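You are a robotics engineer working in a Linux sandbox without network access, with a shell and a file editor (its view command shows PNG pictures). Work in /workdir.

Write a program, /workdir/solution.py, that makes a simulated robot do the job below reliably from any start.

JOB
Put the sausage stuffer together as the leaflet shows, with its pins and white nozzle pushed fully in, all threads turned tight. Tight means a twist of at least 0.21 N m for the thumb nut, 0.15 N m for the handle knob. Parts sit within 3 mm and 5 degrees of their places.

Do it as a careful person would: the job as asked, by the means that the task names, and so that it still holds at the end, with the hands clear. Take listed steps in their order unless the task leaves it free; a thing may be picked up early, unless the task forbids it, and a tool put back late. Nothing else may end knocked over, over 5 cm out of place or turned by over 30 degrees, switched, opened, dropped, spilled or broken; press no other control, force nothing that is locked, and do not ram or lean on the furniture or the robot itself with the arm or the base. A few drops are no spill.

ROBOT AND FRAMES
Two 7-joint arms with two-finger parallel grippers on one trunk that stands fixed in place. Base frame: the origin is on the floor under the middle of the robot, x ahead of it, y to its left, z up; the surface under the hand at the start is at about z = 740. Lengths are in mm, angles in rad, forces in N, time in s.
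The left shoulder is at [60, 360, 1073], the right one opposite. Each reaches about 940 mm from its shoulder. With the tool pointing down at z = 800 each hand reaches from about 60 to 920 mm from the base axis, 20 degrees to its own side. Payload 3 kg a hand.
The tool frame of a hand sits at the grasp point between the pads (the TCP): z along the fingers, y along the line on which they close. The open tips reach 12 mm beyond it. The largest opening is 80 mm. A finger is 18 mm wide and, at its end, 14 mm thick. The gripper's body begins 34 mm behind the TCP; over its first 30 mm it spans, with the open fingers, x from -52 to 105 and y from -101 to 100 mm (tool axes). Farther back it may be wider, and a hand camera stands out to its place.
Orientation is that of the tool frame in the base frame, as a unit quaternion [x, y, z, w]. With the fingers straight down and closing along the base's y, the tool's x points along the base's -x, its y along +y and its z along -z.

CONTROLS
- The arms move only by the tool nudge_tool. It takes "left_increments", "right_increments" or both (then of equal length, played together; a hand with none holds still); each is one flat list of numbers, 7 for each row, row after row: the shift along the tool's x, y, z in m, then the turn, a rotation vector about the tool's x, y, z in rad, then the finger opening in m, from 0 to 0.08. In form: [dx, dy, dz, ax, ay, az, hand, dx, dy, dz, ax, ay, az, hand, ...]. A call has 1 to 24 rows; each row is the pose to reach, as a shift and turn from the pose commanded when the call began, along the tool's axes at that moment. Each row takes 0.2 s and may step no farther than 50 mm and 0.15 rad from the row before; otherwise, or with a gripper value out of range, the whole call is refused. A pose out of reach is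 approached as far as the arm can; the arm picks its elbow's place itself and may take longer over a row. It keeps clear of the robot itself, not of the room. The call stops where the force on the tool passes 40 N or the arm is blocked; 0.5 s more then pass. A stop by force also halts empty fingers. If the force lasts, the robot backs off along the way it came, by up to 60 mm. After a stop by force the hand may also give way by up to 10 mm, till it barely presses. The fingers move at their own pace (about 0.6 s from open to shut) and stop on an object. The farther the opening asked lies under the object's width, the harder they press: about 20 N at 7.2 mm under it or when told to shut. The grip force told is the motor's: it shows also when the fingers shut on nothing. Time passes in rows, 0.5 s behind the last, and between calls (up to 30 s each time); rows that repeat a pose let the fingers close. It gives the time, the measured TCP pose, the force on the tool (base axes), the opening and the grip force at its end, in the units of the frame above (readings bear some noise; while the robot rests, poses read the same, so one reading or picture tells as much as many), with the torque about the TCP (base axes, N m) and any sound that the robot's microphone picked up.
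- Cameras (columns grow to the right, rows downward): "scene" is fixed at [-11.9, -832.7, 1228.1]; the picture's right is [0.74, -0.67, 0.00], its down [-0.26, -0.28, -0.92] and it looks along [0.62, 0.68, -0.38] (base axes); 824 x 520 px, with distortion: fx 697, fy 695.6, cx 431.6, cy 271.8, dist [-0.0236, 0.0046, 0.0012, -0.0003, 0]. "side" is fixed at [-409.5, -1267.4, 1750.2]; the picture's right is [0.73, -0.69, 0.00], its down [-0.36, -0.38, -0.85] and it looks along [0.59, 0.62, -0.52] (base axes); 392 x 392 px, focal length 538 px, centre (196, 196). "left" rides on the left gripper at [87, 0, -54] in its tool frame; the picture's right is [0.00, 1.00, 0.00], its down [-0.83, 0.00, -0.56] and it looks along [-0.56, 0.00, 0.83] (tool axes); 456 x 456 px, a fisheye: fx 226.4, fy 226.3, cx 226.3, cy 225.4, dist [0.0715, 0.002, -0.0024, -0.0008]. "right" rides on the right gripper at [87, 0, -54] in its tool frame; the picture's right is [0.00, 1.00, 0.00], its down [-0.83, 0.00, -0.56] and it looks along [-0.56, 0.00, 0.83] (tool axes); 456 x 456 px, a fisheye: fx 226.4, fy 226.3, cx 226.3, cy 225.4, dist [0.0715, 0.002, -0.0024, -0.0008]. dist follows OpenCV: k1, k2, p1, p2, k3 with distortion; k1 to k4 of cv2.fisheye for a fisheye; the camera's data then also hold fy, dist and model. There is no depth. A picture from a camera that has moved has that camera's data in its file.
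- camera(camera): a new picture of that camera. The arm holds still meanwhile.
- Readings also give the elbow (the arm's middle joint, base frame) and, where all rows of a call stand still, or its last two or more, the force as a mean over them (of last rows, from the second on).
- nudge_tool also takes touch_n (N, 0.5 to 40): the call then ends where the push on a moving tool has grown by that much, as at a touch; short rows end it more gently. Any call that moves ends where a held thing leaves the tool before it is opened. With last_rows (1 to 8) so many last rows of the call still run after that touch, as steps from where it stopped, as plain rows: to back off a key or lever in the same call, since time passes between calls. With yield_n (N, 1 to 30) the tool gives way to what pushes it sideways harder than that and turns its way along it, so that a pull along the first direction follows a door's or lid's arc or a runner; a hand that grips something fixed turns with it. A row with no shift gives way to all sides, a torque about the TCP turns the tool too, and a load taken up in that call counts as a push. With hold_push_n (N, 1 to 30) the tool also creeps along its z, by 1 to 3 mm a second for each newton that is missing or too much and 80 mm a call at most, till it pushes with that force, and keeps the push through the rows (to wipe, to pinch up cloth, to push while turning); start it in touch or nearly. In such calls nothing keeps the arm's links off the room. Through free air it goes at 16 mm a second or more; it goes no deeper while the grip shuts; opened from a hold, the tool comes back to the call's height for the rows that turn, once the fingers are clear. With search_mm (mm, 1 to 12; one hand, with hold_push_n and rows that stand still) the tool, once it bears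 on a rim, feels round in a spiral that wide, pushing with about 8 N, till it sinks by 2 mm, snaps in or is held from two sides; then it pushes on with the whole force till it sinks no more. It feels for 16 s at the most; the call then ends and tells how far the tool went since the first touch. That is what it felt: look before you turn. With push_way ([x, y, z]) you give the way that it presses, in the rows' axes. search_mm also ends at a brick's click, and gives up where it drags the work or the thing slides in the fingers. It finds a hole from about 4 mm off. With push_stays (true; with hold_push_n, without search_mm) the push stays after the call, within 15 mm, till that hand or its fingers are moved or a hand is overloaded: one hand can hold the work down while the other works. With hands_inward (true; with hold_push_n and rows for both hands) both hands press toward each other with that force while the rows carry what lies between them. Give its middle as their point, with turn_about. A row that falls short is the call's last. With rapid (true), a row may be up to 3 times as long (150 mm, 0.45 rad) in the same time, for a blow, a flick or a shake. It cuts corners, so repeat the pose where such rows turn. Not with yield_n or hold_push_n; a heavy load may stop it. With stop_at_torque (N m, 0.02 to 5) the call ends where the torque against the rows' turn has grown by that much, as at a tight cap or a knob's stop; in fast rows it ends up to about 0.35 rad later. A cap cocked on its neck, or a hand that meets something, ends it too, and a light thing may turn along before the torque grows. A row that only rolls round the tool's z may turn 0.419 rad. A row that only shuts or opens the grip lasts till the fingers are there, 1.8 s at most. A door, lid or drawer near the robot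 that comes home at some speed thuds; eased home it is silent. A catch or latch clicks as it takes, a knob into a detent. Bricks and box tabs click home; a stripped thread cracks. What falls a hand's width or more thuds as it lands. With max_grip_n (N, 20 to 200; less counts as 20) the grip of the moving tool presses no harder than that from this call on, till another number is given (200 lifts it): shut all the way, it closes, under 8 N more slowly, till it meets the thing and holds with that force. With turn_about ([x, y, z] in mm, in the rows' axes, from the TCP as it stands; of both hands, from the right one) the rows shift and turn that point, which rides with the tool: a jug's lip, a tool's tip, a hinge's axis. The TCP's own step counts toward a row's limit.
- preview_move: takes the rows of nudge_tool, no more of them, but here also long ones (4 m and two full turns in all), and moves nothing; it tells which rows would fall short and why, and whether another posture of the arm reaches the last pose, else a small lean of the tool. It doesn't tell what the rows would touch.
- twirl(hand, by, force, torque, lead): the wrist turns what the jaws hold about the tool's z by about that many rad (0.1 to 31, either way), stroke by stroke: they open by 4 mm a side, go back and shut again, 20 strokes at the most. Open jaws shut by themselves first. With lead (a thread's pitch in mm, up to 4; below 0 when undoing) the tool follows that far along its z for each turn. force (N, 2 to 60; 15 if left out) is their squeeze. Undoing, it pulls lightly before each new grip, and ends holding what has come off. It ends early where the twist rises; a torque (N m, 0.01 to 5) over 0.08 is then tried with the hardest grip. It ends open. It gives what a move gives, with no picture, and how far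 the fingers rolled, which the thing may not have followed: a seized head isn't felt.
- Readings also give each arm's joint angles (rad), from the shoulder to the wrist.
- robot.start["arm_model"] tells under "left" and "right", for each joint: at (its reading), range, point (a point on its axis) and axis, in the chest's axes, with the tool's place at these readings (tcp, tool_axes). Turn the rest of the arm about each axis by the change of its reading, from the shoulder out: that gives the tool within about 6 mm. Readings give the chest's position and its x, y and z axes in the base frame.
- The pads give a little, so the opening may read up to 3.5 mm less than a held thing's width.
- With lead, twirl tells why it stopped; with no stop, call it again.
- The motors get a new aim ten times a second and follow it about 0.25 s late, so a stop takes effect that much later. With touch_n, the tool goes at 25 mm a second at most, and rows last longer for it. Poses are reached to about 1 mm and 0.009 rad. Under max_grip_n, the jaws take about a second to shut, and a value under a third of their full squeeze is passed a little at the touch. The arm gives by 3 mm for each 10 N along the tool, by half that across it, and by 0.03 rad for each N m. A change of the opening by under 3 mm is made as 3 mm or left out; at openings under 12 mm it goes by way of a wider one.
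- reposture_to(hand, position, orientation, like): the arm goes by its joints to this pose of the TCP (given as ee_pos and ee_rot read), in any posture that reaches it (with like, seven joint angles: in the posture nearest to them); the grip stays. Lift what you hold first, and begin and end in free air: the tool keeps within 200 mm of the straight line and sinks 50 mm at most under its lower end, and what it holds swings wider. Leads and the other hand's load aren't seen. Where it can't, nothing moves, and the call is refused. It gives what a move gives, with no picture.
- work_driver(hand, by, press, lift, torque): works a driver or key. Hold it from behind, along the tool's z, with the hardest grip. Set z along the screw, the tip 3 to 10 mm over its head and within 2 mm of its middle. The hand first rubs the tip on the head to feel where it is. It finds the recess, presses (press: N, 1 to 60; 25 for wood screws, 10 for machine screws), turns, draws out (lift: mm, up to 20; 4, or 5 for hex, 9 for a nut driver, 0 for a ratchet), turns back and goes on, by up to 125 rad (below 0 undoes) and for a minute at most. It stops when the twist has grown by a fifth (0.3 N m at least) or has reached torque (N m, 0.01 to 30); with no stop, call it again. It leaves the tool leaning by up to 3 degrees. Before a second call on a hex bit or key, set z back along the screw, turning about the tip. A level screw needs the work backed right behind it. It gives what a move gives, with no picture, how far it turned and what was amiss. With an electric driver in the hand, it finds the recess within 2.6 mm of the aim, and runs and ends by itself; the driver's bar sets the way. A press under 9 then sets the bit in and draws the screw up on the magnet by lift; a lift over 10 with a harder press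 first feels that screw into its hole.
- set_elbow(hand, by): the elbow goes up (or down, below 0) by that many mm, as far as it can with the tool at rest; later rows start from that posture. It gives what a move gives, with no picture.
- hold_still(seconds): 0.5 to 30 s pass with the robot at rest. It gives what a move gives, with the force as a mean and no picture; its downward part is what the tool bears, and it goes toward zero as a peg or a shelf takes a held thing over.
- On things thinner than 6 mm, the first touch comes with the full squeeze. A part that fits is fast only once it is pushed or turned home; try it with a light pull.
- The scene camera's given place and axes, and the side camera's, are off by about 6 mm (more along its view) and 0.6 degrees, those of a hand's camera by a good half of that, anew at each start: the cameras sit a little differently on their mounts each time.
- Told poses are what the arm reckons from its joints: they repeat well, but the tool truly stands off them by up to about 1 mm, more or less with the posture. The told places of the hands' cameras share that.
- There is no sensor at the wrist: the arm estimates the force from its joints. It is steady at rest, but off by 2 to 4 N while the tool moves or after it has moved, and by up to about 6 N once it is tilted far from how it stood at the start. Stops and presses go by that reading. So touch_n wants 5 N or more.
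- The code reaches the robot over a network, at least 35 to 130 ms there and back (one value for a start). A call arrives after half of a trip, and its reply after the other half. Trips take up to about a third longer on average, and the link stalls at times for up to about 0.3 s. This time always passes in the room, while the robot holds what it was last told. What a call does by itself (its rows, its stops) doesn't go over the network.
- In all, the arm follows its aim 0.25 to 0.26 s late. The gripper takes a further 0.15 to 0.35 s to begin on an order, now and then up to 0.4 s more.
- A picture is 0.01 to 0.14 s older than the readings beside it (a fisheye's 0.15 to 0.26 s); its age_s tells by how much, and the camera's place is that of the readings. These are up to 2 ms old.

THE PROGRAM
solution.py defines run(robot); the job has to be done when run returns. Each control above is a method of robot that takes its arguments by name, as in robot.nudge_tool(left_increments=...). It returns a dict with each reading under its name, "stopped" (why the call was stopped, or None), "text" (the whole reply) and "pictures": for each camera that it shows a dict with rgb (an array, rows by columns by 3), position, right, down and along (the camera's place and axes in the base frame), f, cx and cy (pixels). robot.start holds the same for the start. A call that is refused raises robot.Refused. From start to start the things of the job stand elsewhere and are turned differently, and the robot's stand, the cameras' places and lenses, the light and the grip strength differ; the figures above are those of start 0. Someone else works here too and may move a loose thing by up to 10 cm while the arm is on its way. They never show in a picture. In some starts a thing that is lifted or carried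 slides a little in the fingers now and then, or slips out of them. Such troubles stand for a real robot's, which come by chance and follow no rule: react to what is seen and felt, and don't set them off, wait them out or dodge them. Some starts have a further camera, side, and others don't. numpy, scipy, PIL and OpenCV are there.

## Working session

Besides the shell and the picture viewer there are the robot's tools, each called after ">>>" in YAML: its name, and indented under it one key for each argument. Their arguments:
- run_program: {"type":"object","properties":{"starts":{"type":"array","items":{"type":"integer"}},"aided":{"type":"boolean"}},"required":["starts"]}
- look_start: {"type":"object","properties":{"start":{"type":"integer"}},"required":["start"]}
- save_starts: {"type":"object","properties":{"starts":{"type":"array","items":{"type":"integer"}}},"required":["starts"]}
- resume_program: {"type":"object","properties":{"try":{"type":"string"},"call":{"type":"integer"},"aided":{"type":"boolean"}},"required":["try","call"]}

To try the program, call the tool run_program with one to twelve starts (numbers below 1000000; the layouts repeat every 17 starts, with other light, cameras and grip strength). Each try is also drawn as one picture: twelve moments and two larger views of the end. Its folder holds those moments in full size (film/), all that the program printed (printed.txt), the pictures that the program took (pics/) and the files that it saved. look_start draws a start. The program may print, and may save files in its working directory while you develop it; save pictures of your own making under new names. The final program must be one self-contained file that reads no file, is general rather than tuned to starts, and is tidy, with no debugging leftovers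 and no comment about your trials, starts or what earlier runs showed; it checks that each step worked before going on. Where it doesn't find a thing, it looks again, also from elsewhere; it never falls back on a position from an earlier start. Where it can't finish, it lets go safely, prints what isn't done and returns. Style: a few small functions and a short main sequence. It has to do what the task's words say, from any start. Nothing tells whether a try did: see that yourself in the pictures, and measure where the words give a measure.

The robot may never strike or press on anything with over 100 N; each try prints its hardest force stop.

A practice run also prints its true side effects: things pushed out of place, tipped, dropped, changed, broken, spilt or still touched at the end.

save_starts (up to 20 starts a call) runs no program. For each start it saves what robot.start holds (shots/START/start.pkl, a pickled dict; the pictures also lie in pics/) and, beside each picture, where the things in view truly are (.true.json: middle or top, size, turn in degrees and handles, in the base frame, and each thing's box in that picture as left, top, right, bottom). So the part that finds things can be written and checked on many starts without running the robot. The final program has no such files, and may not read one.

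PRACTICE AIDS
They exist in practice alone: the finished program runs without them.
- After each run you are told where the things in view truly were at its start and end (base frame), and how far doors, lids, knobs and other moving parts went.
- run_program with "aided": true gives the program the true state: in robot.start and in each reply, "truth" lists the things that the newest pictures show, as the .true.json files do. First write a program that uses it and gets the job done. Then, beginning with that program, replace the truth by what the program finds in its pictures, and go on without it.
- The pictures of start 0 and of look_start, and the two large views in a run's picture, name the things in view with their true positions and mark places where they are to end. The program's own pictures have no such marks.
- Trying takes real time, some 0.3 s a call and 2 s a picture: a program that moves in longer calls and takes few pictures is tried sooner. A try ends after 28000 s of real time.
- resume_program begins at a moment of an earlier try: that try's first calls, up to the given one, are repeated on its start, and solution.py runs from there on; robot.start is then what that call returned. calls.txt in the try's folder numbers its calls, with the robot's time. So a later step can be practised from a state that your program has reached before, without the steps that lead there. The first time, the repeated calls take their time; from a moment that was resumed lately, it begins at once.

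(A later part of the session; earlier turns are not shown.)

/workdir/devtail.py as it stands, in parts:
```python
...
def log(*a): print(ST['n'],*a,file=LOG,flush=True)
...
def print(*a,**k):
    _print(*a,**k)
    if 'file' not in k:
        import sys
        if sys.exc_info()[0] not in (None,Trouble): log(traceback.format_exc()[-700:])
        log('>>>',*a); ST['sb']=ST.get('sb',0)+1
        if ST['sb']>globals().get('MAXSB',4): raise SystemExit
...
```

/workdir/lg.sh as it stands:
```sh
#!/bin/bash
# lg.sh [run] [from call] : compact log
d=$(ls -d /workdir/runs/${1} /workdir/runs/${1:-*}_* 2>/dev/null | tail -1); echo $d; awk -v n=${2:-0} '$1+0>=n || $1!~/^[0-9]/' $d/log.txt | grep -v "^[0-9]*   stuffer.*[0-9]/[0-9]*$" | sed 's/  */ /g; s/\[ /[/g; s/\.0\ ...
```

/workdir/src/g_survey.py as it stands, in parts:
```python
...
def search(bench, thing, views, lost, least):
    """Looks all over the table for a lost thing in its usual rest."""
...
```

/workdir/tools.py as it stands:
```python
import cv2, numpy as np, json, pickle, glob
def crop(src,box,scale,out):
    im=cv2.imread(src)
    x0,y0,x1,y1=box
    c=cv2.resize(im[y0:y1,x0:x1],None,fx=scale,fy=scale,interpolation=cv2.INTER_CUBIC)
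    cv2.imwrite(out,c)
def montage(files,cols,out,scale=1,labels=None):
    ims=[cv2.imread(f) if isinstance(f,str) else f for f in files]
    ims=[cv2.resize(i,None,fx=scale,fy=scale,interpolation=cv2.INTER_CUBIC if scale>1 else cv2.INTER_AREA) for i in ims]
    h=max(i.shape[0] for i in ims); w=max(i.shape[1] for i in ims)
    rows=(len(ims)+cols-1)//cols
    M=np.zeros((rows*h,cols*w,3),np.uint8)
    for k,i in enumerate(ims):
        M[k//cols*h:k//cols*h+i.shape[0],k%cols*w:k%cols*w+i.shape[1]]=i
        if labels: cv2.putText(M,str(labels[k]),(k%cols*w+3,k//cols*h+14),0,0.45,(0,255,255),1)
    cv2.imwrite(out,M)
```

```bash
cd /workdir; ./lg.sh 070_start64 234 190 60; python v/mont.py 2>&1 | head -3; cat v/mont.py; ls runs/070_start64/o0[23]*
```

```text
/workdir/runs/070_start64
234 stuffer [-0.2 -0 -0.2 0.1] 0.64/1329 column [-0.2 0 -1 0.1 -0 0.6] 0.73/252 col 0.09
234 TRUE column [89 -0.4 104] y0 t0 z16.0; column [-87.1 -0.5 104] y0 t0 z16.0;
234 STEP 3 pin
234 PLAN pin to [459 -225] right from [493 -305] grip 5 cost 7 t 407/483
237 locate pin [0.6 0 2.3 0] 0.66/131 col 0.78 e [1 -1 0] t0
240 locate pin [0.2 0 -0.3 0] 0.59/155 col 0.70 e [1 -0 0] t0
242 feel left -0.1 free F [2 0.2 -2]
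244 take True width 17.4
248 held [-0.1 -0.2 0.7 -0 0 0] 0.61/204 col 0.47 e [-1 1 0] t0
250 feel left 1.1 touch F [2.9 0.2 -0.8]
252 PLAN pin SEAT right from [459 -225] grip 0 cost 3 t 438/509
256 locate pin [-1.1 0 3.1 -0] 0.61/113 col 0.53 e [-3 3 0] t0
259 locate pin [-0.2 0 -0.1 0] 0.41/123 col 0.43 e [-3 4 0] t0
261 feel left -0.3 free F [1.3 -1 -1.2]
263 take True width 17.3
267 held SLID [-8.3 -0 3.7 -0 16 0] [0 0 0 0 -0 -0] 0.56/79 col 0.27 e [2 0 7] t24
270 held [-0.4 0.1 -0.3 -0 -0 -0] 0.72/79 col 0.05 e [-3 1 6] t16
273 held [-0.6 0.1 -0.6 0 -0 -0] 0.75/78 col 0.05 e [-3 1 6] t16
277 feel left 24 touch F [-0.6 1.9 -2.9]
279 held [-0.6 -0 -0.5 0 -0 -0] 0.67/78 col 0.04 e [-3 0 6] t17
284 feel left 23 touch F [-0.8 4.2 -5.3]
289 feel left 15.2 touch F [-1.5 2 -2.8]
291 held [-0.8 0.1 -0.8 0 -0 -0] 0.44/78 col 0.04 e [-4 0 8] t22
296 feel left 15.4 touch F [-0.7 0.5 -2.7]
301 feel left 14.8 touch F [0.5 0.8 -3]
303 held [-0.5 0.1 -0.4 -0 -0 -0] 0.72/79 col 0.03 e [-4 0 9] t24
308 feel left 15.3 touch F [-0.4 3.3 -1.4]
313 feel left 14.7 touch F [-1.1 1.9 -2.2]
315 held [-0.6 0.1 -0.7 0 -0 -0] 0.39/116 col 0.04 e [-4 -0 10] t26
320 feel left 13.7 touch F [-2.1 1.8 -2]
325 feel left 13.3 touch F [-0.8 1.9 -1]
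327 held [-0.7 -0 -0.8 -0 0 0] 0.39/116 col 0.03 e [-6 0 10] t28
332 feel left 13.5 touch F [-1.3 3.2 -2.7]
337 feel left 12.7 touch F [0.1 2.4 -2.3]
339 held [-0.5 -0 -0.6 -0 -0 0] 0.38/78 col 0.04 e [-6 0 11] t30
344 feel left 11.6 touch F [1.1 1.1 -1.1]
349 feel left 10.8 touch F [0.9 3.1 -2.9]
351 held SLID [-6.3 0.1 -4.3 0 -24 -0] [0 0 0 -0 -0 0] 0.55/95 col 0.15 e [-8 0 -8] t34
356 feel left 12.4 touch F [0.4 1.7 -2.2]
359 feel left 5.1 touch F [-0.5 1.4 -2.5]
363 stuffer [0 0 -0 0] 0.63/900 pin [1.1 -0.1 10.3 0.6 0 -0.1] 0.55/104 col 0.48
363 TRUE pin [-86.5 -32.5 42] y0 t42 z16.0;
366 stuffer [0 0 -0 0] 0.53/1802 pin [0.7 -0.4 10 0 -0 0.1] 0.29/102 col 0.53
366 TRUE pin [-86.5 -32.5 42] y0 t42 z16.0;
368 feel left 0.8 free F [-0.1 2.3 -3]
370 feel left 9.1 touch F [0 1.2 -0.1]
376 stuffer [0 0 -0 0] 0.55/1718 pin [-0.4 -1 1.9 0.2 -0 0.7] 0.36/102 col 0.57
376 TRUE pin [-87.6 -27.5 44] y0 t51 z16.0;
378 feel left 0.7 free F [0.7 1.7 -3.1]
380 feel left 5.4 touch F [0.2 2.2 -2.4]
386 stuffer [0 0 -0 0] 0.56/1709 pin [-0.1 0.9 -0.3 -0.2 -0 -0.2] 0.49/102 col 0.42
386 TRUE pin [-87.6 -26.5 45] y0 t52 z16.0;
388 feel left -0.3 free F [1 1.6 -0.7]
390 feel left 4.1 touch F [-0.5 1.9 -0.2]
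396 stuffer [0 0 0 0] 0.56/1724 pin [-0.5 0.8 -1.3 -0.2 -0.1 0.2] 0.49/102 col 0.46
396 TRUE pin [-87.6 -26.5 45] y0 t53 z16.0;
396 STEP 4 pin
396 PLAN pin to [510 -200] right from [472 -100] grip 7 cost 20 t 616/731
398 unwind right
403 locate pin [-2.7 0 -3.5 -0] 0.50/131 col 0.48 e [2 5 0] t0
Traceback (most recent call last):
  File "/workdir/v/mont.py", line 3, in <module>
    a=sys.argv[1:]; crop=[int(v) for v in a.pop()[5:].split(',')] if a[-1].startswith('crop=') else None
import sys,glob,cv2,numpy as np
# mont.py run pattern call... [crop=x0,y0,x1,y1]
a=sys.argv[1:]; crop=[int(v) for v in a.pop()[5:].split(',')] if a[-1].startswith('crop=') else None
ims=[]
for c in a[2:]:
    run=a[0]
    if ':' in c: run,c=c.split(':'); run=a[0][:-len(run)]+run
    f=sorted(glob.glob(f'/workdir/runs/{run}/o{int(c):04d}_*{a[1]}*.jpg'))[0]; im=cv2.imread(f)
    if crop: im=im[crop[1]:crop[3],crop[0]:crop[2]]
    im=cv2.resize(im,(330,int(330*im.shape[0]/im.shape[1]))); cv2.putText(im,c,(5,15),0,.5,(0,255,255),1); ims.append(im)
while len(ims)%4 and len(ims)>4: ims.append(ims[0]*0)
cv2.imwrite('/workdir/v/a.jpg',np.vstack([np.hstack(ims[i:i+4]) for i in range(0,len(ims),4)]))
runs/070_start64/o0203_stuffer.jpg
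runs/070_start64/o0209_loccolumn.jpg
runs/070_start64/o0212_loccolumn.jpg
runs/070_start64/o0220_heldcolumn.jpg
runs/070_start64/o0220_stuffer.jpg
runs/070_start64/o0223_heldcolumn.jpg
runs/070_start64/o0223_stuffer.jpg
runs/070_start64/o0226_heldcolumn.jpg
runs/070_start64/o0226_stuffer.jpg
runs/070_start64/o0234_stuffer.jpg
runs/070_start64/o0237_locpin.jpg
runs/070_start64/o0240_locpin.jpg
runs/070_start64/o0248_heldpin.jpg
runs/070_start64/o0256_locpin.jpg
runs/070_start64/o0259_locpin.jpg
runs/070_start64/o0267_heldpin.jpg
runs/070_start64/o0267_stuffer.jpg
runs/070_start64/o0270_heldpin.jpg
runs/070_start64/o0270_stuffer.jpg
runs/070_start64/o0273_heldpin.jpg
runs/070_start64/o0273_stuffer.jpg
runs/070_start64/o0279_heldpin.jpg
runs/070_start64/o0279_stuffer.jpg
runs/070_start64/o0291_heldpin.jpg
runs/070_start64/o0291_stuffer.jpg
runs/070_start64/o0303_heldpin.jpg
runs/070_start64/o0303_stuffer.jpg
runs/070_start64/o0315_heldpin.jpg
runs/070_start64/o0315_stuffer.jpg
runs/070_start64/o0327_heldpin.jpg
runs/070_start64/o0327_stuffer.jpg
runs/070_start64/o0339_heldpin.jpg
runs/070_start64/o0339_stuffer.jpg
runs/070_start64/o0351_heldpin.jpg
runs/070_start64/o0351_stuffer.jpg
runs/070_start64/o0363_stuffer.jpg
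runs/070_start64/o0366_stuffer.jpg
runs/070_start64/o0376_stuffer.jpg
runs/070_start64/o0386_stuffer.jpg
runs/070_start64/o0396_stuffer.jpg
```

```bash
cd /workdir; python - <<'EOF'
import cv2,numpy as np
fs=['0256_locpin','0259_locpin','0267_heldpin','0273_heldpin','0303_heldpin','0351_heldpin','0366_stuffer','0396_stuffer']
ims=[]
for f in fs:
    im=cv2.imread(f'runs/070_start64/o{f}.jpg'); im=im[230:560,155:485] if 'loc' not in f or '259' in f else im[150:480,155:485]; cv2.putText(im,f,(5,15),0,.5,(0,255,255),1); ims.append(im)
cv2.imwrite('v/a.jpg',np.vstack([np.hstack(ims[:4]),np.hstack(ims[4:])]))
EOF
sed -n 195,262p src/a_shapes.py
```

```text
        x = 88 * side
        yield from (Box((x - 16.8, x + 16.8), (-12.8, 12.8), (16, 56)), Box((x - 10.55, x + 10.55), (-7.55, 7.55), (56, 56)),
                    Box((15.4 * side, 21.2 * side), (-67, -55), (16, 44)))
        yield from (Round(3.5, (y, y), (x, 40.5), LYING) for y in (-12.8, 12.8))


def nozzle_model(tip, paint):
    return Model(*(Round(r, z, paint=paint) for r, z in ((9.8, (0, 25)), (15.3, (25, 31)), ((11.2, tip), (31, 115)))))


MODELS = {
    "base": Model(*base_shapes()),
    "holder": Model(Box((-80, 80), (-62.5, 12.5), (0, 6), seen=False), Box((-80, 80), (12.5, 62.5), (0, 30), paint="wood"),
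                    *(Box((x, x + 8), (-53, -12), (6, 26), seen=False) for x in (-50, 27))),
    "leaflet": Model(Box((-210, 210), (0, 2), (3, 300), LEANING), Box((-210, 210), (0, 2), (3, 150), LEANING, False, "paper"),
                     Box((-130, 130), (-60, 97), (0, 3), seen=False), Box((-130, 130), (0, 45), (0, 170), seen=False)),
    "yellow nozzle": nozzle_model(5.3, "yellow"),
    "white nozzle": nozzle_model(8.5, "white"),
    "column": Model(Box((-10, 10), (-7, 7), (0, 150), paint="steel"), Round(3.7, (150, 176))),
    "pin": Model(Box((-9, 9), (-8, 8), (4, 30), paint="blue", bevel=2), Round(2.9, (-29.2, 4), paint="steel")),
    "barrel": Model(Round(38, (100, 115), seen=False, paint="black"), Round(43, (0, 115), paint="metal"), Round(40.1, (115, 115)),
                    Round(14.5, (41, 72), (0, 24.5), LYING, paint="steel"), Round(10.8, (72, 72), (0, 24.5), LYING)),
    "plunger": Model(Round(38.8, (0, 20), paint="white"), Round(7, (20, 190), paint="metal"), Round(3.8, (190, 219))),
    "cover": Model(Round(39, (0, 8), seen=False), Round(46, (8, 12), paint="green"), Round(15, (12, 28)), Round(7.7, (28, 28))),
    "bar": Model(Box((-106, 106), (-16, 16), (0, 12), paint="red"), Round(8.1, (12, 12)),
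                 *(Round(4.8, (12, 12), (x, 0)) for x in (-88, 88))),
    "handle": Model(Box((-50, 50), (-13, 13), (0, 16), paint="brown", bevel=0.8), Round(5, (16, 16))),
    "nut": Model(Round(15.6, (8.5, 21.6), paint="black"), Round((9, 15), (3.5, 8.5), seen=False, paint="dark"), Round(9, (0, 3.5))),
    "knob": Model(Round(13.8, (8.5, 23.4), paint="orange"), Round((9, 13.5), (4, 8.5), seen=False), Round(9, (0, 4))),
}
# After what turn about its own axis a thing is the same again; those that are not named are round.
PERIODS = {"base": 360, "holder": 360, "leaflet": 360, "barrel": 360, "column": 180, "pin": 180, "bar": 180, "handle": 180}
LOOKALIKES = {"barrel": [pose(yaw=yaw) for yaw in range(0, 360, 4)], "pin": [pose(), pose((0, 0, 34), pitch=180)]}
ON_THE_TABLE = ["base", "leaflet", "holder", "cover", "plunger", "barrel", "bar", "pin", "pin", "knob", "handle", "nut", "nut"]
HOLDER_LOAD = [("column", pose((-50, 37.5, 6))), ("column", pose((5, 37.5, 6))), ("yellow nozzle", pose((58, 37.5, 30))),
               ("white nozzle", pose((-59, -32.5, 29.5), 90) @ LYING)]
# The ways in which a part can lie, the usual one first: how far its axis is tipped, and its turn about that axis.
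RESTS = {
    "yellow nozzle": [(0, 0), (96.8, 0)], "white nozzle": [(94.6, 0), (0, 0)], "column": [(0, 0), (90, 0), (90, 90)],
    "pin": [(90, 0), (180, 0)], "barrel": [(0, 0), (180, 0), (90, 65), (90, -65)], "plunger": [(0, 0), (100, 0)],
    "cover": [(0, 0), (180, 0), (153, 0)], "bar": [(0, 0), (90, 0)], "handle": [(0, 0), (90, 0)],
    "nut": [(0, 0), (51, 0), (90, 0), (180, 0)], "knob": [(0, 0), (90, 0), (180, 0)],
}


@functools.cache
def rests(kind):
    """These ways as poses on the table, with the thing's middle over the origin."""
    model, turns = MODELS[kind], [pose(roll=tip) @ pose(yaw=spin) for tip, spin in RESTS.get(kind, [(0, 0)])]
    return [shifted(T, [0, -apply(T, model.middle * UP)[1], -clearance(model, T)]) for T in turns]


def rest_of(kind, T):
    return int(np.argmin([abs(rest[2, 2] - T[2, 2]) for rest in rests(kind)]))


def clearance(model, T):
    return apply(T, model.cloud)[:, 2].min() - TABLE


def gap_to(things, model, T, most):
    """How near a model at pose T comes to these things; up to most."""
    return min((t.model.gap(model, inv(t.pose) @ T, most) for t in things), default=most)


def turnings(kind, rest, step):
    """A rest in all its different turns on the table."""
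    period = PERIODS.get(kind, 1) if abs(rest[2, 2]) > 0.99 else 360
```

View /workdir/v/a.jpg

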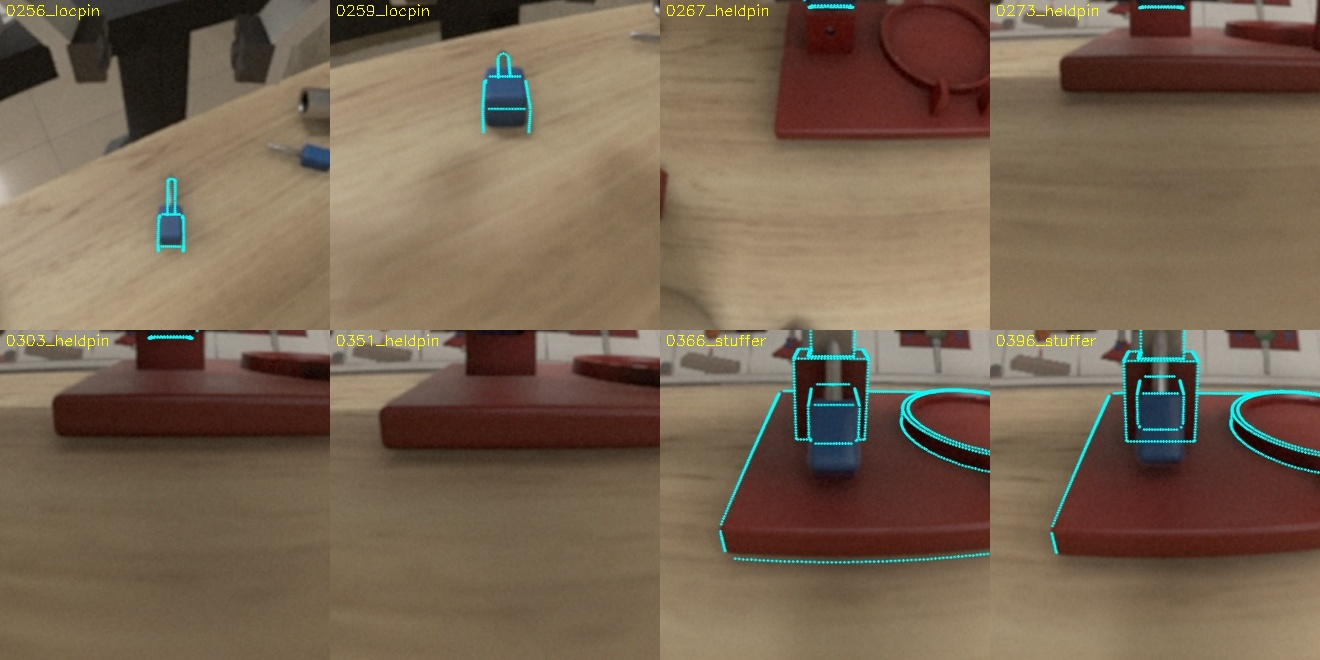

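```bash
cd /workdir; cat dev.py | head -80; cat > v/pins.py <<'EOF'
import sys,re,glob
for d in sys.argv[1:]:
    L=[re.sub(r'\s+',' ',l).replace('[ ','[') for l in open(d+'/log.txt')]
    on=False; out=''
    for l in L:
        if ' PLAN ' in l:
            if on: print(out[:330])
            on=' PLAN pin SEAT' in l; out=d[5:]+' '+l.split()[0]+' g'+(l.split('grip ')[1].split()[0] if on else '')
        elif on:
            m=re.search(r'agr ([\d.]+)/\d+ col ([\d.]+) true-est \[(.*?)\].*tilt (\d+)',l)
            if ' locate pin' in l and m: out+=' L%s,%s[%s]'%(m[1][1:],m[2][1:],m[3].replace('.0',''))
            elif ' held' in l and m and out.count(' H')<3: out+=' H%s%s,%s[%s]t%s'%('S' if 'SLID' in l else '',m[1][1:],m[2][1:],m[3].replace('.0',''),m[4])
            elif ' feel left' in l and ' H' in out: out+=' f%.0f'%float(l.split()[3])
            elif 'Setback' in l: out+=' !'+l.split('Setback: ')[1][:25]
            elif 'STEP' in l: print(out[:330]); on=False
EOF
python v/pins.py runs/067_start* runs/070_start*
```

```text
import glob,os
for _f in sorted(glob.glob('/workdir/src/[a-z]_*.py')): exec(compile(open(_f).read(),_f,'exec'))
import pickle
from tools import montage
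class FakeArm:
    def __init__(s,side): s.side=side; s.mount=np.zeros(6)
def load_views(f):
    D=pickle.load(open(f,'rb')); A={k:FakeArm(k) for k in('left','right')}; V=[]
    for d in D:
        a=A[d['side']]; a.pose=np.eye(4); a.pose[:3,:3]=d['R']; a.pose[:3,3]=d['p']; a.width=d.get('open',80); V.append(View(a,d['pic']))
    return D,A,V
def overlay(v,show,things=None,size=500,gain=1.3,full=False,pad=10):
    things=show if things is None else things
    px=[v.project(apply(t.pose,visible_outline(v,t,things)[0])) for t in show]
    px=np.vstack(px+[np.zeros((0,2))])
    if full or len(px)==0: lo,hi=np.zeros(2),np.full(2,456.)
    else: lo=px.min(0)-pad; hi=px.max(0)+pad
    s=size/(hi-lo).max()
    M=np.array([[s,0,-lo[0]*s],[0,s,-lo[1]*s]])
    im=cv2.warpAffine(v.rgb,M,tuple(((hi-lo)*s).astype(int)),flags=cv2.INTER_CUBIC)
    im=(255*np.clip(im/255,0,1)**(1/gain)).astype(np.uint8)[...,::-1].copy()
    for q in (px-lo)*s: cv2.circle(im,(int(q[0]*4),int(q[1]*4)),3,(255,255,0),-1,cv2.LINE_AA,2)
    return im[::-1,::-1].copy()
exec(open('/workdir/layouts.py').read())
np.set_printoptions(precision=2,suppress=True,linewidth=200)
def load_run(k,run='037'):
    D=pickle.load(open(f'/workdir/runs/{run}_start{k}/views.pkl','rb')); A={s:FakeArm(s) for s in('left','right')}; V=[]
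    for d in D:
        a=A[d['side']]; a.pose=d['tool']; a.width=d['opening']; V.append(View(a,d['pic'])); V[-1].tag=d['tag']
    return A,V,things_from(truth_list(k))
def xyz(T): return np.r_[T[:3,3],np.degrees(untwist(T)[3:])]
def load_cal(k):
    A,V,T=load_run(k); m,TT=pickle.load(open(f'/workdir/v/m{k}.pkl','rb'))
    for s in A: A[s].mount=m[s]
    return A,V,[Thing(*t) for t in TT]
def topview(b,title='',s=0.5):
    im=np.full((int(850*s),int(1250*s),3),255,np.uint8)
    px=lambda p:(int((500-p[1])*s),int((1150-p[0])*s))
    for x in range(300,1151,100): cv2.line(im,px((x,500)),px((x,-750)),(230,230,230)); cv2.putText(im,str(x),px((x,500)),0,.3,(0,0,0))
    for y in range(-700,501,100): cv2.line(im,px((300,y)),px((1150,y)),(230,230,230)); cv2.putText(im,str(y),px((305,y)),0,.3,(0,0,0))
    for t in b.things:
        for _,sh in t.model.solids:
            P=apply(t.pose@sh.frame,sh.edges(None,7)[0]); cv2.polylines(im,[cv2.convexHull(np.array([px(p) for p in P],np.int32))],True,(0,0,200) if t.kind in('base','leaflet','holder') else (150,0,0),1)
        if not t.on: cv2.putText(im,t.kind[:4],px(t.pose[:3,3]+[-12,10,0]),0,.35,(0,100,0))
    cv2.putText(im,title,(40,15),0,.5,(0,0,0)); return im
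class FR: pass
def load_state(f):
    s=pickle.load(open(f,'rb')); r=FR(); r.start=pickle.load(open('/workdir/shots/0/start.pkl','rb')); b=Bench(r)
    b.things=[Thing(k,p) for k,p,_,_ in s['things']]; b.edge=s['edge']
    for t,(_,_,o,i) in zip(b.things,s['things']): t.ideal=i; t.on=None if o is None else (b.things[o] if isinstance(o,int) else b.arms[o=='left'])
    for a,(m,o) in zip(b.arms,s['arms']): a.mount,a.opening=m,o
    for t,d in zip(b.things,s.get("done",[])): t.done=d
    b.truth=s.get('truth'); b.doubtful={b.things[i] for i in s.get('doubtful',[])}
    w=os.path.dirname(f)+'/wood.pkl'
    for a,w in zip(b.arms,s.get('wood') or (pickle.load(open(w,'rb')) if os.path.exists(w) else [])): a.wood=w
    if 'view' in s:
        d=s['view']; a=b.arms[d['side']=='left']; a.pose,a.width=d['tool'],d['opening']; b.view=View(a,d['pic'])
    return b
def view_at(b,run,call,width):
    d=(glob.glob(f'/workdir/runs/{run}')+glob.glob(f'/workdir/runs/{run}_*'))[0]; calls=[l.split() for l in open(d+'/calls.txt')]
    n=sum(c[3]=='camera' for c in calls[:call]); f=[f for f in sorted(glob.glob(d+'/pics/*.png'),key=lambda f:int(f.split('/')[-1].split('_')[0])) if '/000_' not in f][n-1]
    pic=json.load(open(f[:-3]+'json')); pic['rgb']=cv2.imread(f)[...,::-1]; a=b.arms['left' in f]; a.width=width
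    D=[x for x in pickle.load(open(sorted(glob.glob(d+'/views*.pkl'))[0],'rb')) if x['side']==a.side][0]; a.pose=D['tool']; K=inv(View(a,D['pic']).told)@D['tool']
    a.pose=View(a,pic).told@K; return View(a,pic)

def views_of(b,f):
    V=[]
    for d in pickle.load(open(f,'rb')):
        a=b.arms[d['side']=='left']; a.pose,a.width=d['tool'],d['opening']; V.append(View(a,d['pic']))
    return V
def first(d,p): return min(glob.glob(f'{d}/{p}[0-9]*.pkl'),key=lambda f:int(f.split('/')[-1][len(p):-4]))
067_start51 189 g0 L.68,.81[-0 0 0] L.81,.47[1 0 0] H.51,.77[-0 0 -1]t24 H.57,.42[-1 0 -1]t0 H.64,.42[0 1 -1]t0 f-1 f-0 f4 f-0 f5
067_start51 328 g0 L.70,.84[1 -1 0] L.72,.79[3 -3 0] H.43,.83[-3 0 2]t24 H.74,.46[-3 -0 -1]t0 H.71,.44[-3 -1 0]t0 f-0 f-0 f11 f-1 f10 f0 f6 f-0 f3 f-0 f5
067_start52 237 g0 L.78,.84[-1 0 0] L.70,.86[-0 0 0] H.64,.47[-1 -0 -0]t24 H.60,.63[-2 -0 0]t0 H.61,.65[-1 -0 -1]t0 f-0 f-0 f5 f-1 f2
067_start52 305 g0 L.56,.76[-1 1 0]
067_start52 330 g0 L.64,.79[-1 2 0] L.71,.78[-1 1 0] H.54,.78[-0 -0 -1]t24 H.64,.77[0 -1 -0]t0 H.51,.78[-1 -1 -1]t0 f1 f-0 f4 f0 f5
067_start53 309 g0 L.77,.75[-1 1 0] L.72,.70[-2 0 0] HS.53,.00[1 0 26]t28 HS.51,.00[-0 -1 33]t4 H.35,.00[4 1 31]t4 f16 !the right arm stopped: it f-0
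067_start53 404 g0 L.70,.74[-1 -3 0] L.89,.75[1 -4 0] HS.46,.08[1 2 21]t24 HS.36,.00[8 7 24]t4 H.30,.00[8 7 24]t4 f9 f10 f10 f10 f10 f9 f9 f10 f10 f10 f10 f10 f10 f9 f9 f9 f9 f9 !the pin does not go in  f-0
067_start53 619 g0 L.54,.72[-2 0 1] L.47,.66[-7 1 1] HS.49,.47[4 4 -0]t90 H.50,.30[4 3 -2]t89 H.51,.35[4 3 -2]t90 f22 f22 f22 f3 !the pin is not in its pla
067_start53 789 g0 L.71,.81[-1 -0 0] L.76,.64[-3 1 0] H.44,.39[1 1 1]t24 H.54,.22[1 0 -0]t0 H.64,.22[1 1 -1]t0 f0 f-0 f4 f-0 f5
067_start54 181 g0 L.75,.87[-2 1 0] L.72,.37[-1 -0 0] H.57,.25[-1 0 0]t24 H.58,.17[-1 1 0]t1 H.58,.16[-0 0 0]t0 f-0 f-0 f4 f-0 f6 f0 f6 f-0 f4
067_start54 255 g0 L.74,.76[0 1 0] L.60,.78[1 -1 0] H.58,.26[-1 -0 -0]t24 H.58,.28[-1 -1 -0]t0 H.57,.22[-1 -1 -1]t0 f-0 f-1 f6 f-1 f6 f-0 f5
067_start55 138 g0 L.87,.75[1 0 0] L.81,.81[-0 0 0] H.50,.32[-1 1 -0]t24 H.58,.22[-1 0 -0]t0 H.49,.24[-1 0 0]t1 f4 f0 f6 f-0 f8
067_start55 211 g0 L.75,.44[1 -0 0] L.17,.00[-61 32 0] !the pin is no longer wher
067_start55 278 g0 L.75,.30[-0 1 0] L.88,.35[-0 1 0] HS.50,.02[0 -0 19]t24 H.26,.04[-1 7 17]t0 H.25,.05[-1 8 17]t0 f16 f13 f13 f14 f13 f13 f13 f13 f13 f13 f14 f13 f13 f16 f13 f13 f13 f13 !the pin does not go in  f-0
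067_start55 469 g0 L.71,.82[-0 2 0] L.66,.53[-0 1 0] H.49,.24[0 -1 -2]t24 H.36,.36[1 -1 -2]t4 H.41,.35[-1 -1 -2]t3 f28 f27 f27 f28 f28 f28 f28 f27 f27 f27 f27 f27 f24 f28 f23 f26 f2 f-0 f14 f-0 f14 f0 f13 f0 f8 f0 f7 f0 f6
067_start56 213 g0 L.68,.75[1 1 0] L.65,.76[2 0 0] H.49,.52[1 0 -1]t24 HS.48,.34[1 1 -0]t0 H.48,.33[2 1 -1]t0 f0 f-0 f5 f-1 f5
067_start56 282 g0 L.72,.84[-0 2 0] L.86,.62[0 0 0] H.58,.62[-0 1 0]t24 H.62,.52[-0 -0 0]t0 H.64,.52[-1 -0 0]t0 f-1 f0 f2 f0 f4
067_start57 183 g0 L.72,.70[1 1 0] L.73,.81[1 -2 0] H.63,.68[-2 1 0]t24 H.76,.54[-2 1 -1]t0 H.74,.52[-2 0 -1]t0 f0 f-1 f4 f1 f4
067_start57 253 g0 L.76,.80[1 2 0] L.77,.84[0 -1 0] H.62,.81[-2 1 0]t24 H.81,.67[-2 1 -1]t0 H.70,.69[-2 0 -0]t0 f0 f-0 f4 f-0 f6
067_start58 253 g0 L.74,.79[-0 -0 0] L.68,.63[-1 -0 0] H.46,.49[-1 -1 2]t24 H.79,.26[0 0 -2]t0 HS.82,.28[0 1 -2]t0 f-0 f-1 f4 f-0 f5
067_start58 323 g0 L.78,.21[3 1 0] L.89,.46[2 1 0] H.59,.40[2 1 -0]t24 H.76,.27[2 1 -1]t1 H.80,.28[1 -0 -1]t1 f-0 f-0 f3 f-0 f5
067_start59 154 g0 L.68,.77[-2 1 0] L.77,.75[-1 -3 0] H.35,.77[-3 0 -1]t28 HS.34,.03[-3 1 12]t4 HS.41,.16[2 -0 14]t3 f19 f18 f18 f19 f18 f18 f18 f18 f18 f18 f18 f17 f17 !the pin is not in its pla
067_start59 322 g0 L.71,.73[1 1 0] L.80,.72[-0 0 0] H.58,.67[-0 0 -0]t24 H.56,.37[0 -0 -1]t0 H.63,.37[0 0 0]t1 f-1 f4 !the fingers came down on 
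067_start60 173 g0 L.79,.80[-2 -2 0] L.22,.00[32 -95 0] !the pin is no longer wher
067_start60 236 g1 L.78,.77[-1 0 0] L.80,.77[1 -1 0] H.68,.71[-0 -0 -1]t29 H.54,.47[1 -0 -1]t3 H.64,.52[2 -1 -0]t3 f3 f1 f12 f-0 f4 f-0 f5
067_start60 315 g0 L.75,.81[-0 0 0] L.82,.74[-3 0 0] H.54,.87[-3 -1 1]t24 H.72,.88[-3 -1 -0]t0 H.75,.88[-3 -0 -2]t0 f0 f0 f7 f1 f4 f-0 f4
067_start61 192 g0 L.72,.77[-0 1 0] L.69,.66[-4 1 0] HS.61,.11[5 -3 19]t28 H.28,.07[11 -7 15]t4 HS.36,.00[11 -7 31]t4 f11 f11 f11 f12 f12 f11 f11 f12 f12 f12 f12 f11 f11 f12 f12
067_start61 326 g0 L.75,.80[2 -1 0] L.70,.86[1 -4 0] H.70,.77[4 -2 1]t24 H.61,.51[4 -2 1]t6 H.51,.52[4 -2 4]t11 f25 f24 f24 f24 f25 f25 f25 f25 f25 f25 f25 f27 f27 !the right arm stopped: st !the right arm stopped: st f2
067_start61 525 g0 L.78,.78[1 -1 0] L.74,.80[1 -4 0] H.72,.80[3 -2 -0]t24 H.69,.56[3 -2 -1]t0 H.64,.56[3 -2 -1]t0 f3 f-1 f5 f0 f5
067_start62 230 g0 L.66,.43[3 0 0] L.85,.62[3 1 0] H.50,.69[-3 0 1]t24 H.73,.52[-3 0 -0]t0 H.70,.49[-4 -0 -0]t0 f-0 f-1 f7 f-1 f5 f-0 f6 f-1 f5
067_start62 300 g0 L.55,.82[0 2 0] L.66,.30[3 4 0] HS.65,.63[-2 0 1]t24 H.73,.63[-3 -0 -1]t0 H.70,.63[-3 0 -1]t0 f-0 f-0 f4 f0 f6 f-0 f4
070_start63 218 g0 L.82,.78[-2 0 0] L.83,.85[-2 -0 0] H.65,.48[-2 1 -0]t23 H.58,.38[-2 1 -0]t0 H.57,.36[-3 -1 -1]t0 f1 f-0 f4 f0 f5
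070_start63 353 g0 L.67,.81[0 1 0] L.69,.66[0 2 0] H.60,.67[1 0 -1]t23 HS.67,.51[2 -1 -3]t0 H.64,.49[2 -1 -2]t1 f29 f-1 f-0 f4
070_start64 252 g0 L.61,.53[-3 3 0] L.41,.43[-3 4 0] HS.56,.27[2 0 7]t24 H.72,.05[-3 1 6]t16 H.75,.05[-3 1 6]t16 f24 f23 f15 f15 f15 f15 f15 f14 f13 f14 f13 f12 f11 f12 f5 f1 f9 f1 f5 f-0 f4
070_start64 467 g0 L.65,.78[1 -2 0] L.69,.76[1 -3 0] H.57,.76[-1 0 0]t24 H.60,.47[-2 0 -1]t0 H.69,.49[-2 1 -0]t0 f1 f0 f9 f-0 f5 f-1 f5
070_start65 246 g0 L.85,.79[-1 -1 0] L.79,.87[-1 -0 0] H.75,.82[0 -1 1]t24 H.87,.77[0 -1 0]t0 H.77,.77[0 -1 0]t0 f0 f0 f3 f-0 f6 f0 f4
070_start65 333 g0 L.79,.81[-2 0 0] L.79,.82[-1 0 0] HS.71,.86[0 -4 2]t24 H.63,.83[-0 -6 1]t4 H.59,.82[0 -6 -0]t4 f0 f-1 f8 f-1 f8 f-0 f8 f-0 f2 f0 f6
070_start66 132 g0 L.67,.79[-1 2 0] L.61,.59[-1 2 0] H.54,.35[-0 1 -1]t24 HS.50,.20[0 -1 -1]t0 H.47,.20[-1 -1 -2]t0 f-0 f0 f6 f-0 f6
070_start66 187 g0 L.77,.79[-1 1 0] L.57,.36[-1 1 0] H.48,.48[0 0 -1]t23 H.72,.29[1 -0 -1]t0 HS.49,.29[-0 -1 -1]t0 f-0 f-0 f4 f-0 f5
070_start67 156 g0 L.64,.79[-1 -0 -0] L.77,.45[-1 1 -0] H.59,.66[-1 -0 -0]t27 H.42,.28[-2 0 -4]t6 H.38,.30[-1 0 -4]t6 f25 f25 f25 f26 f25 f24 f24 f24 f24 f24 f24 f24 f23 f23 f24 f23 f23 f23 !the pin does not go in  f2
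070_start67 344 g0 L.73,.80[0 -0 0] L.61,.46[-1 -0 0] H.59,.41[-1 -1 -0]t24 H.61,.31[-1 -1 -0]t0 H.61,.29[-1 -2 1]t0 f-0 f0 f5 f1 f4
070_start67 452 g0 L.68,.81[-0 -1 0] L.73,.56[-1 -1 0] H.58,.40[-0 -1 -0]t156 H.56,.35[-1 -2 -1]t179 H.62,.33[-1 -2 -1]t180 f-0 f0 f3 f-1 f4
070_start68 168 g0 L.83,.84[-1 1 0] L.76,.55[-0 1 0] H.61,.82[-1 -1 -0]t24 H.67,.67[-2 0 -0]t0 H.70,.69[-1 0 0]t0 f0 f0 f4 f-0 f5 f1 f5 f0 f5
070_start68 285 g0 L.66,.85[-2 -2 0] L.80,.78[-1 -2 0] H.51,.83[-2 0 1]t24 H.77,.79[-3 -0 -0]t0 H.68,.80[-2 -0 -0]t0 f-1 f-0 f3 f-0 f5 f-0 f4
070_start69 279 g0 L.78,.81[1 2 0] L.67,.63[1 2 0] H.57,.41[-1 0 -1]t24 H.57,.40[-0 1 -1]t0 H.49,.37[0 1 -1]t0 f-0 f0 f2 f0 f4
070_start69 349 g0 L.80,.78[-0 -0 0] L.66,.67[0 0 0] H.57,.69[-1 0 -0]t24 HS.68,.58[-2 0 -1]t0 H.82,.57[-3 0 -1]t0 f0 f0 f7 f-0 f4
070_start70 288 g0 L.83,.74[-0 -3 0] L.88,.75[-0 -3 0] H.49,.49[1 1 1]t24 H.48,.41[1 0 -0]t1 H.50,.47[1 0 -0]t0 f1 f-1 f6 f-0 f6
070_start70 360 g0 L.68,.83[-1 0 -0] L.77,.49[-1 1 -0] H.58,.39[1 1 -0]t24 H.58,.32[0 0 0]t0 H.54,.28[2 1 -1]t0 f0 f0 f4 f-0 f5
070_start71 174 g0 L.71,.80[0 1 0] L.66,.70[1 -0 0] H.60,.22[1 -1 -1]t24 HS.54,.17[1 -1 -1]t0 H.53,.17[1 1 -0]t0 f-0 f0 f6 f-1 f6
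070_start71 230 g0 L.70,.75[1 1 0] L.20,.00[35 75 0] !the pin is no longer wher
070_start71 359 g0 L.63,.80[0 -0 -0] L.84,.59[-1 0 -0] H.57,.28[-1 1 -0]t24 H.65,.22[-1 1 -0]t0 H.60,.22[-1 1 -0]t1 f-1 f-0 f4 f-0 f5
070_start72 119 g0 L.76,.75[1 0 0] L.58,.83[1 -0 0] H.56,.31[1 1 -0]t24 H.59,.20[-0 1 -1]t0 H.60,.22[1 1 -1]t0 f0 f0 f5 f-0 f6
070_start72 194 g0 L.81,.45[3 -2 0] L.89,.62[2 -1 0] H.58,.31[-0 2 -0]t24 H.56,.30[0 2 -0]t0 H.53,.27[0 2 -0]t0 f6 f-1 f12 f0 f14 f-0 f11 f-0 f7 f-0 f6 f1 f5
070_start73 211 g0 L.74,.77[1 -1 0] L.72,.76[0 -1 0] HS.58,.55[-0 -1 -1]t24 H.53,.42[0 -1 -1]t0 H.62,.40[0 -1 -1]t0 f-0 f0 f4 f-0 f5
070_start73 336 g0 L.68,.83[-1 1 -0] L.72,.46[-1 1 -0] H.57,.61[-1 -1 -0]t24 H.57,.44[-2 0 -1]t1 H.60,.51[-1 0 -1]t0 f1 f-0 f8 f-0 f4 f-0 f4
070_start74 191 g0 L.57,.62[0 4 0] L.40,.65[-0 4 0] HS.56,.15[3 0 -4]t24 H.52,.20[4 -1 -3]t1 H.69,.21[4 1 -3]t0 f1 f0 f5
070_start74 252 g0 L.62,.74[1 -1 0] L.66,.68[0 -1 0] H.58,.77[-2 0 -0]t24 H.59,.59[-1 -0 -1]t0 H.61,.58[-2 -0 -1]t0 f0 f0 f6 f-0 f4 f-0 f5
```

```bash
cd /workdir; sed -n 60,192p src/a_shapes.py; grep -n "def things_from" -A22 layouts.py
```

```text
def wrap(angle):
    return (angle + 180) % 360 - 180


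inv, norm = np.linalg.inv, np.linalg.norm


class Box:
    """A block, its edges rounded by the bevel. One without thickness is just an outline; one that is not seen
    is only an obstacle."""

    def __init__(self, x, y, z, frame=np.eye(4), seen=True, paint=None, bevel=0.0):
        low, high = np.array([x, y, z], float).T
        self.frame, self.half = frame @ pose((low + high) / 2), np.abs(high - low) / 2
        self.seen, self.paint, self.bevel = seen, paint, bevel

    @functools.cache
    def frame_lines(self, step):
        """Points along the twelve edges, with the way along the edge and the way out of it."""
        rows = []
        for axis, s, t in itertools.product(np.flatnonzero(self.half), (-1, 1), (-1, 1)):
            n, along, out = int(2 * self.half[axis] / step + 1.4), np.eye(3)[axis], np.roll([0, s, t], axis)
            rows += [((out + k * along) * (self.half - self.bevel), along, out) for k in (2 * np.arange(n) + 1) / n - 1]
        return np.array(rows).swapaxes(0, 1)

    def edges(self, eye, step):
        points, along, out = self.frame_lines(step)
        grazing = out if eye is None or not self.bevel else unit(np.cross(along, points - eye))
        is_rim = np.abs((np.sign(grazing) * out).sum(1)) == 2
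        keep = is_rim | (self.bevel < 2.5)
        return (points + self.bevel * out * np.where(is_rim[:, None], np.abs(grazing), 0.7))[keep], along[keep]

    def span(self, eye, rays):
        """Where rays from the eye go in and come out."""
        core = self.half - 0.2 - 0.31 * self.bevel
        a, b = (-core - eye) / rays, (core - eye) / rays
        return np.minimum(a, b).max(1), np.maximum(a, b).min(1)

    def excess(self, points):
        return np.abs(points) - self.half


class Round:
    """A cylinder or a cone along z. One without height is just a circle."""

    def __init__(self, radius, z, at=(0, 0), frame=np.eye(4), seen=True, paint=None):
        self.radii = np.broadcast_to(np.array(radius, float), 2)
        self.frame, self.seen, self.paint = frame @ pose((*at, (z[0] + z[1]) / 2)), seen, paint
        self.half = np.array([self.radii.max(), self.radii.max(), (z[1] - z[0]) / 2])

    def edges(self, eye, step):
        h, n = self.half[2], max(int(2 * np.pi * self.half[0] / step + 0.4), 12)
        c, s = np.cos(np.arange(n) * 2 * np.pi / n), np.sin(np.arange(n) * 2 * np.pi / n)
        ends = list(zip(self.radii, (-h, h)))[:2 if h else 1]
        points = [np.stack([r * c, r * s, np.full(n, z)], 1) for r, z in ends]
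        tangents = [np.stack([-s, c, 0 * c], 1)] * len(ends)
        eye = np.array([0, 1e4, 0]) if eye is None else eye
        for side in (-1, 1) if h else ():
            radius = self.radii.mean() + np.diff(self.radii)[0] * eye[2] / (2 * h)
            a = np.arctan2(eye[1], eye[0]) + side * np.arccos(np.clip(radius / (np.hypot(*eye[:2]) + 1e-6), -1, 1))
            low, high = (np.array([r * np.cos(a), r * np.sin(a), z]) for r, z in ends)
            n = int(2 * h / step + 1.4)
            points.append(low + np.outer((np.arange(n) + 0.5) / n, high - low))
            tangents.append(np.tile(unit(high - low), (n, 1)))
        return np.vstack(points), np.vstack(tangents)

    def span(self, eye, rays):
        h, r, flat = self.half[2] - 0.2, self.radii.min() - 0.2, (rays[:, :2] ** 2).sum(1)
        a, b, middle = (-h - eye[2]) / rays[:, 2], (h - eye[2]) / rays[:, 2], -rays[:, :2] @ eye[:2] / flat
        square = middle ** 2 - (eye[:2] @ eye[:2] - r * r) / flat
        root = np.sign(square) * np.sqrt(np.abs(square))
        return np.maximum(np.minimum(a, b), middle - root), np.minimum(np.maximum(a, b), middle + root)

    def excess(self, points):
        radius = np.interp(points[:, 2], [-self.half[2], self.half[2]], self.radii)
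        return np.stack([np.hypot(points[:, 0], points[:, 1]) - radius, np.abs(points[:, 2]) - self.half[2]], 1)


class Model:
    """Shapes that are joined rigidly."""

    def __init__(self, *shapes):
        self.shapes, self.paints = shapes, list(dict.fromkeys(s.paint for s in shapes if s.paint))
        self.solids = [(inv(s.frame), s) for s in shapes if s.half.min() > 0]
        clouds = [apply(s.frame, s.edges(None, 7)[0]) for _, s in self.solids]
        self.cloud, self.splits = np.vstack(clouds), np.cumsum([len(cloud) for cloud in clouds])[:-1]
        self.middle, self.half = (self.cloud.min(0) + self.cloud.max(0)) / 2, np.ptp(self.cloud, axis=0) / 2
        self.radius = norm(self.cloud - self.middle, axis=1).max()

    def outline(self, eye, step):
        edges = [(s.frame, *s.edges((eye - s.frame[:3, 3]) @ s.frame[:3, :3], step)) for s in self.shapes if s.seen]
        return np.vstack([apply(T, p) for T, p, _ in edges]), np.vstack([t @ T[:3, :3].T for T, _, t in edges])

    def hides(self, eye, points):
        hidden = np.zeros(len(points), bool)
        for T, shape in self.solids:
            near, far = shape.span(apply(T, eye), (points - eye) @ T[:3, :3].T + 1e-9)
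            hidden |= (near < far) & (near < 1) & (far > 0)
        return hidden

    def distance(self, points):
        excesses = [shape.excess(apply(T, points)) for T, shape in self.solids]
        return np.min([norm(np.maximum(e, 0), axis=1) + np.minimum(e.max(1), 0) for e in excesses], 0)

    @functools.cache
    def painting(self, paint):
        """Points inside a paint, and points round it that are clear of the model."""
        painted = Model(*(s for s in self.shapes if s.paint == paint))
        points = painted.middle + (painted.half + 14) * np.random.default_rng(0).uniform(-1, 1, (30000, 3))
        depth = painted.distance(points)
        return points[depth < -0.5][:50], points[(depth < 14) & (self.distance(points) > 4)][:2000]

    def probes(self, T, paint):
        """The paint with those points at pose T, less the ones that lie over or under the model."""
        inside, around = self.painting(paint)
        return paint, apply(T, inside), apply(T, around[~self.hides(1e5 * T[2, :3], around - 300 * T[2, :3])][:100])

    def gap(self, other, T, most):
        """How near another model, at pose T in this one's frame, comes; up to most."""
        if norm(apply(T, other.middle) - self.middle) < self.radius + other.radius + most:
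            for model, points in ((self, apply(T, other.cloud)), (other, apply(inv(T), self.cloud))):
                points = points[(np.abs(points - model.middle) < model.half + most).all(1)]
                most = min(most, model.distance(points).min()) if len(points) else most
        return most


LYING = pose(roll=90)
LEANING = pose((0, -96, 0), roll=-28)


def base_shapes():
    yield from (Box((-125, 125), (-78, 70), (0, 16), paint="red", bevel=3), Round(48.9, (16, 24.2)), Round(45.85, (24.2, 24.2)),
9:def things_from(truth):
10-    T=[]
11-    for t in truth:
12-        kind=NAMES.get(t['name'],'leaflet' if 'leaf' in t['name'] or 'instr' in t['name'] else None)
13-        if kind is None: print('unknown',t); continue
14-        P=pose((*t['centre'][:2],t['foot_top_z'][0]),t['yaw'])
15-        if kind=='base': P=P@pose((0,4,0))
16-        if kind=='barrel': P=P@pose((0,14.5,0))
17-        if kind=='pin': P=P@pose((0,0,8))@LYING
18-        if kind in('column','white nozzle','yellow nozzle'): continue
19-        T.append(Thing(kind,P))
20-        if kind=='holder':
21-            h=T[-1]
22-            T+=[Thing(k,p,h) for k,p in HOLDER_LOAD]
23-    return T
```

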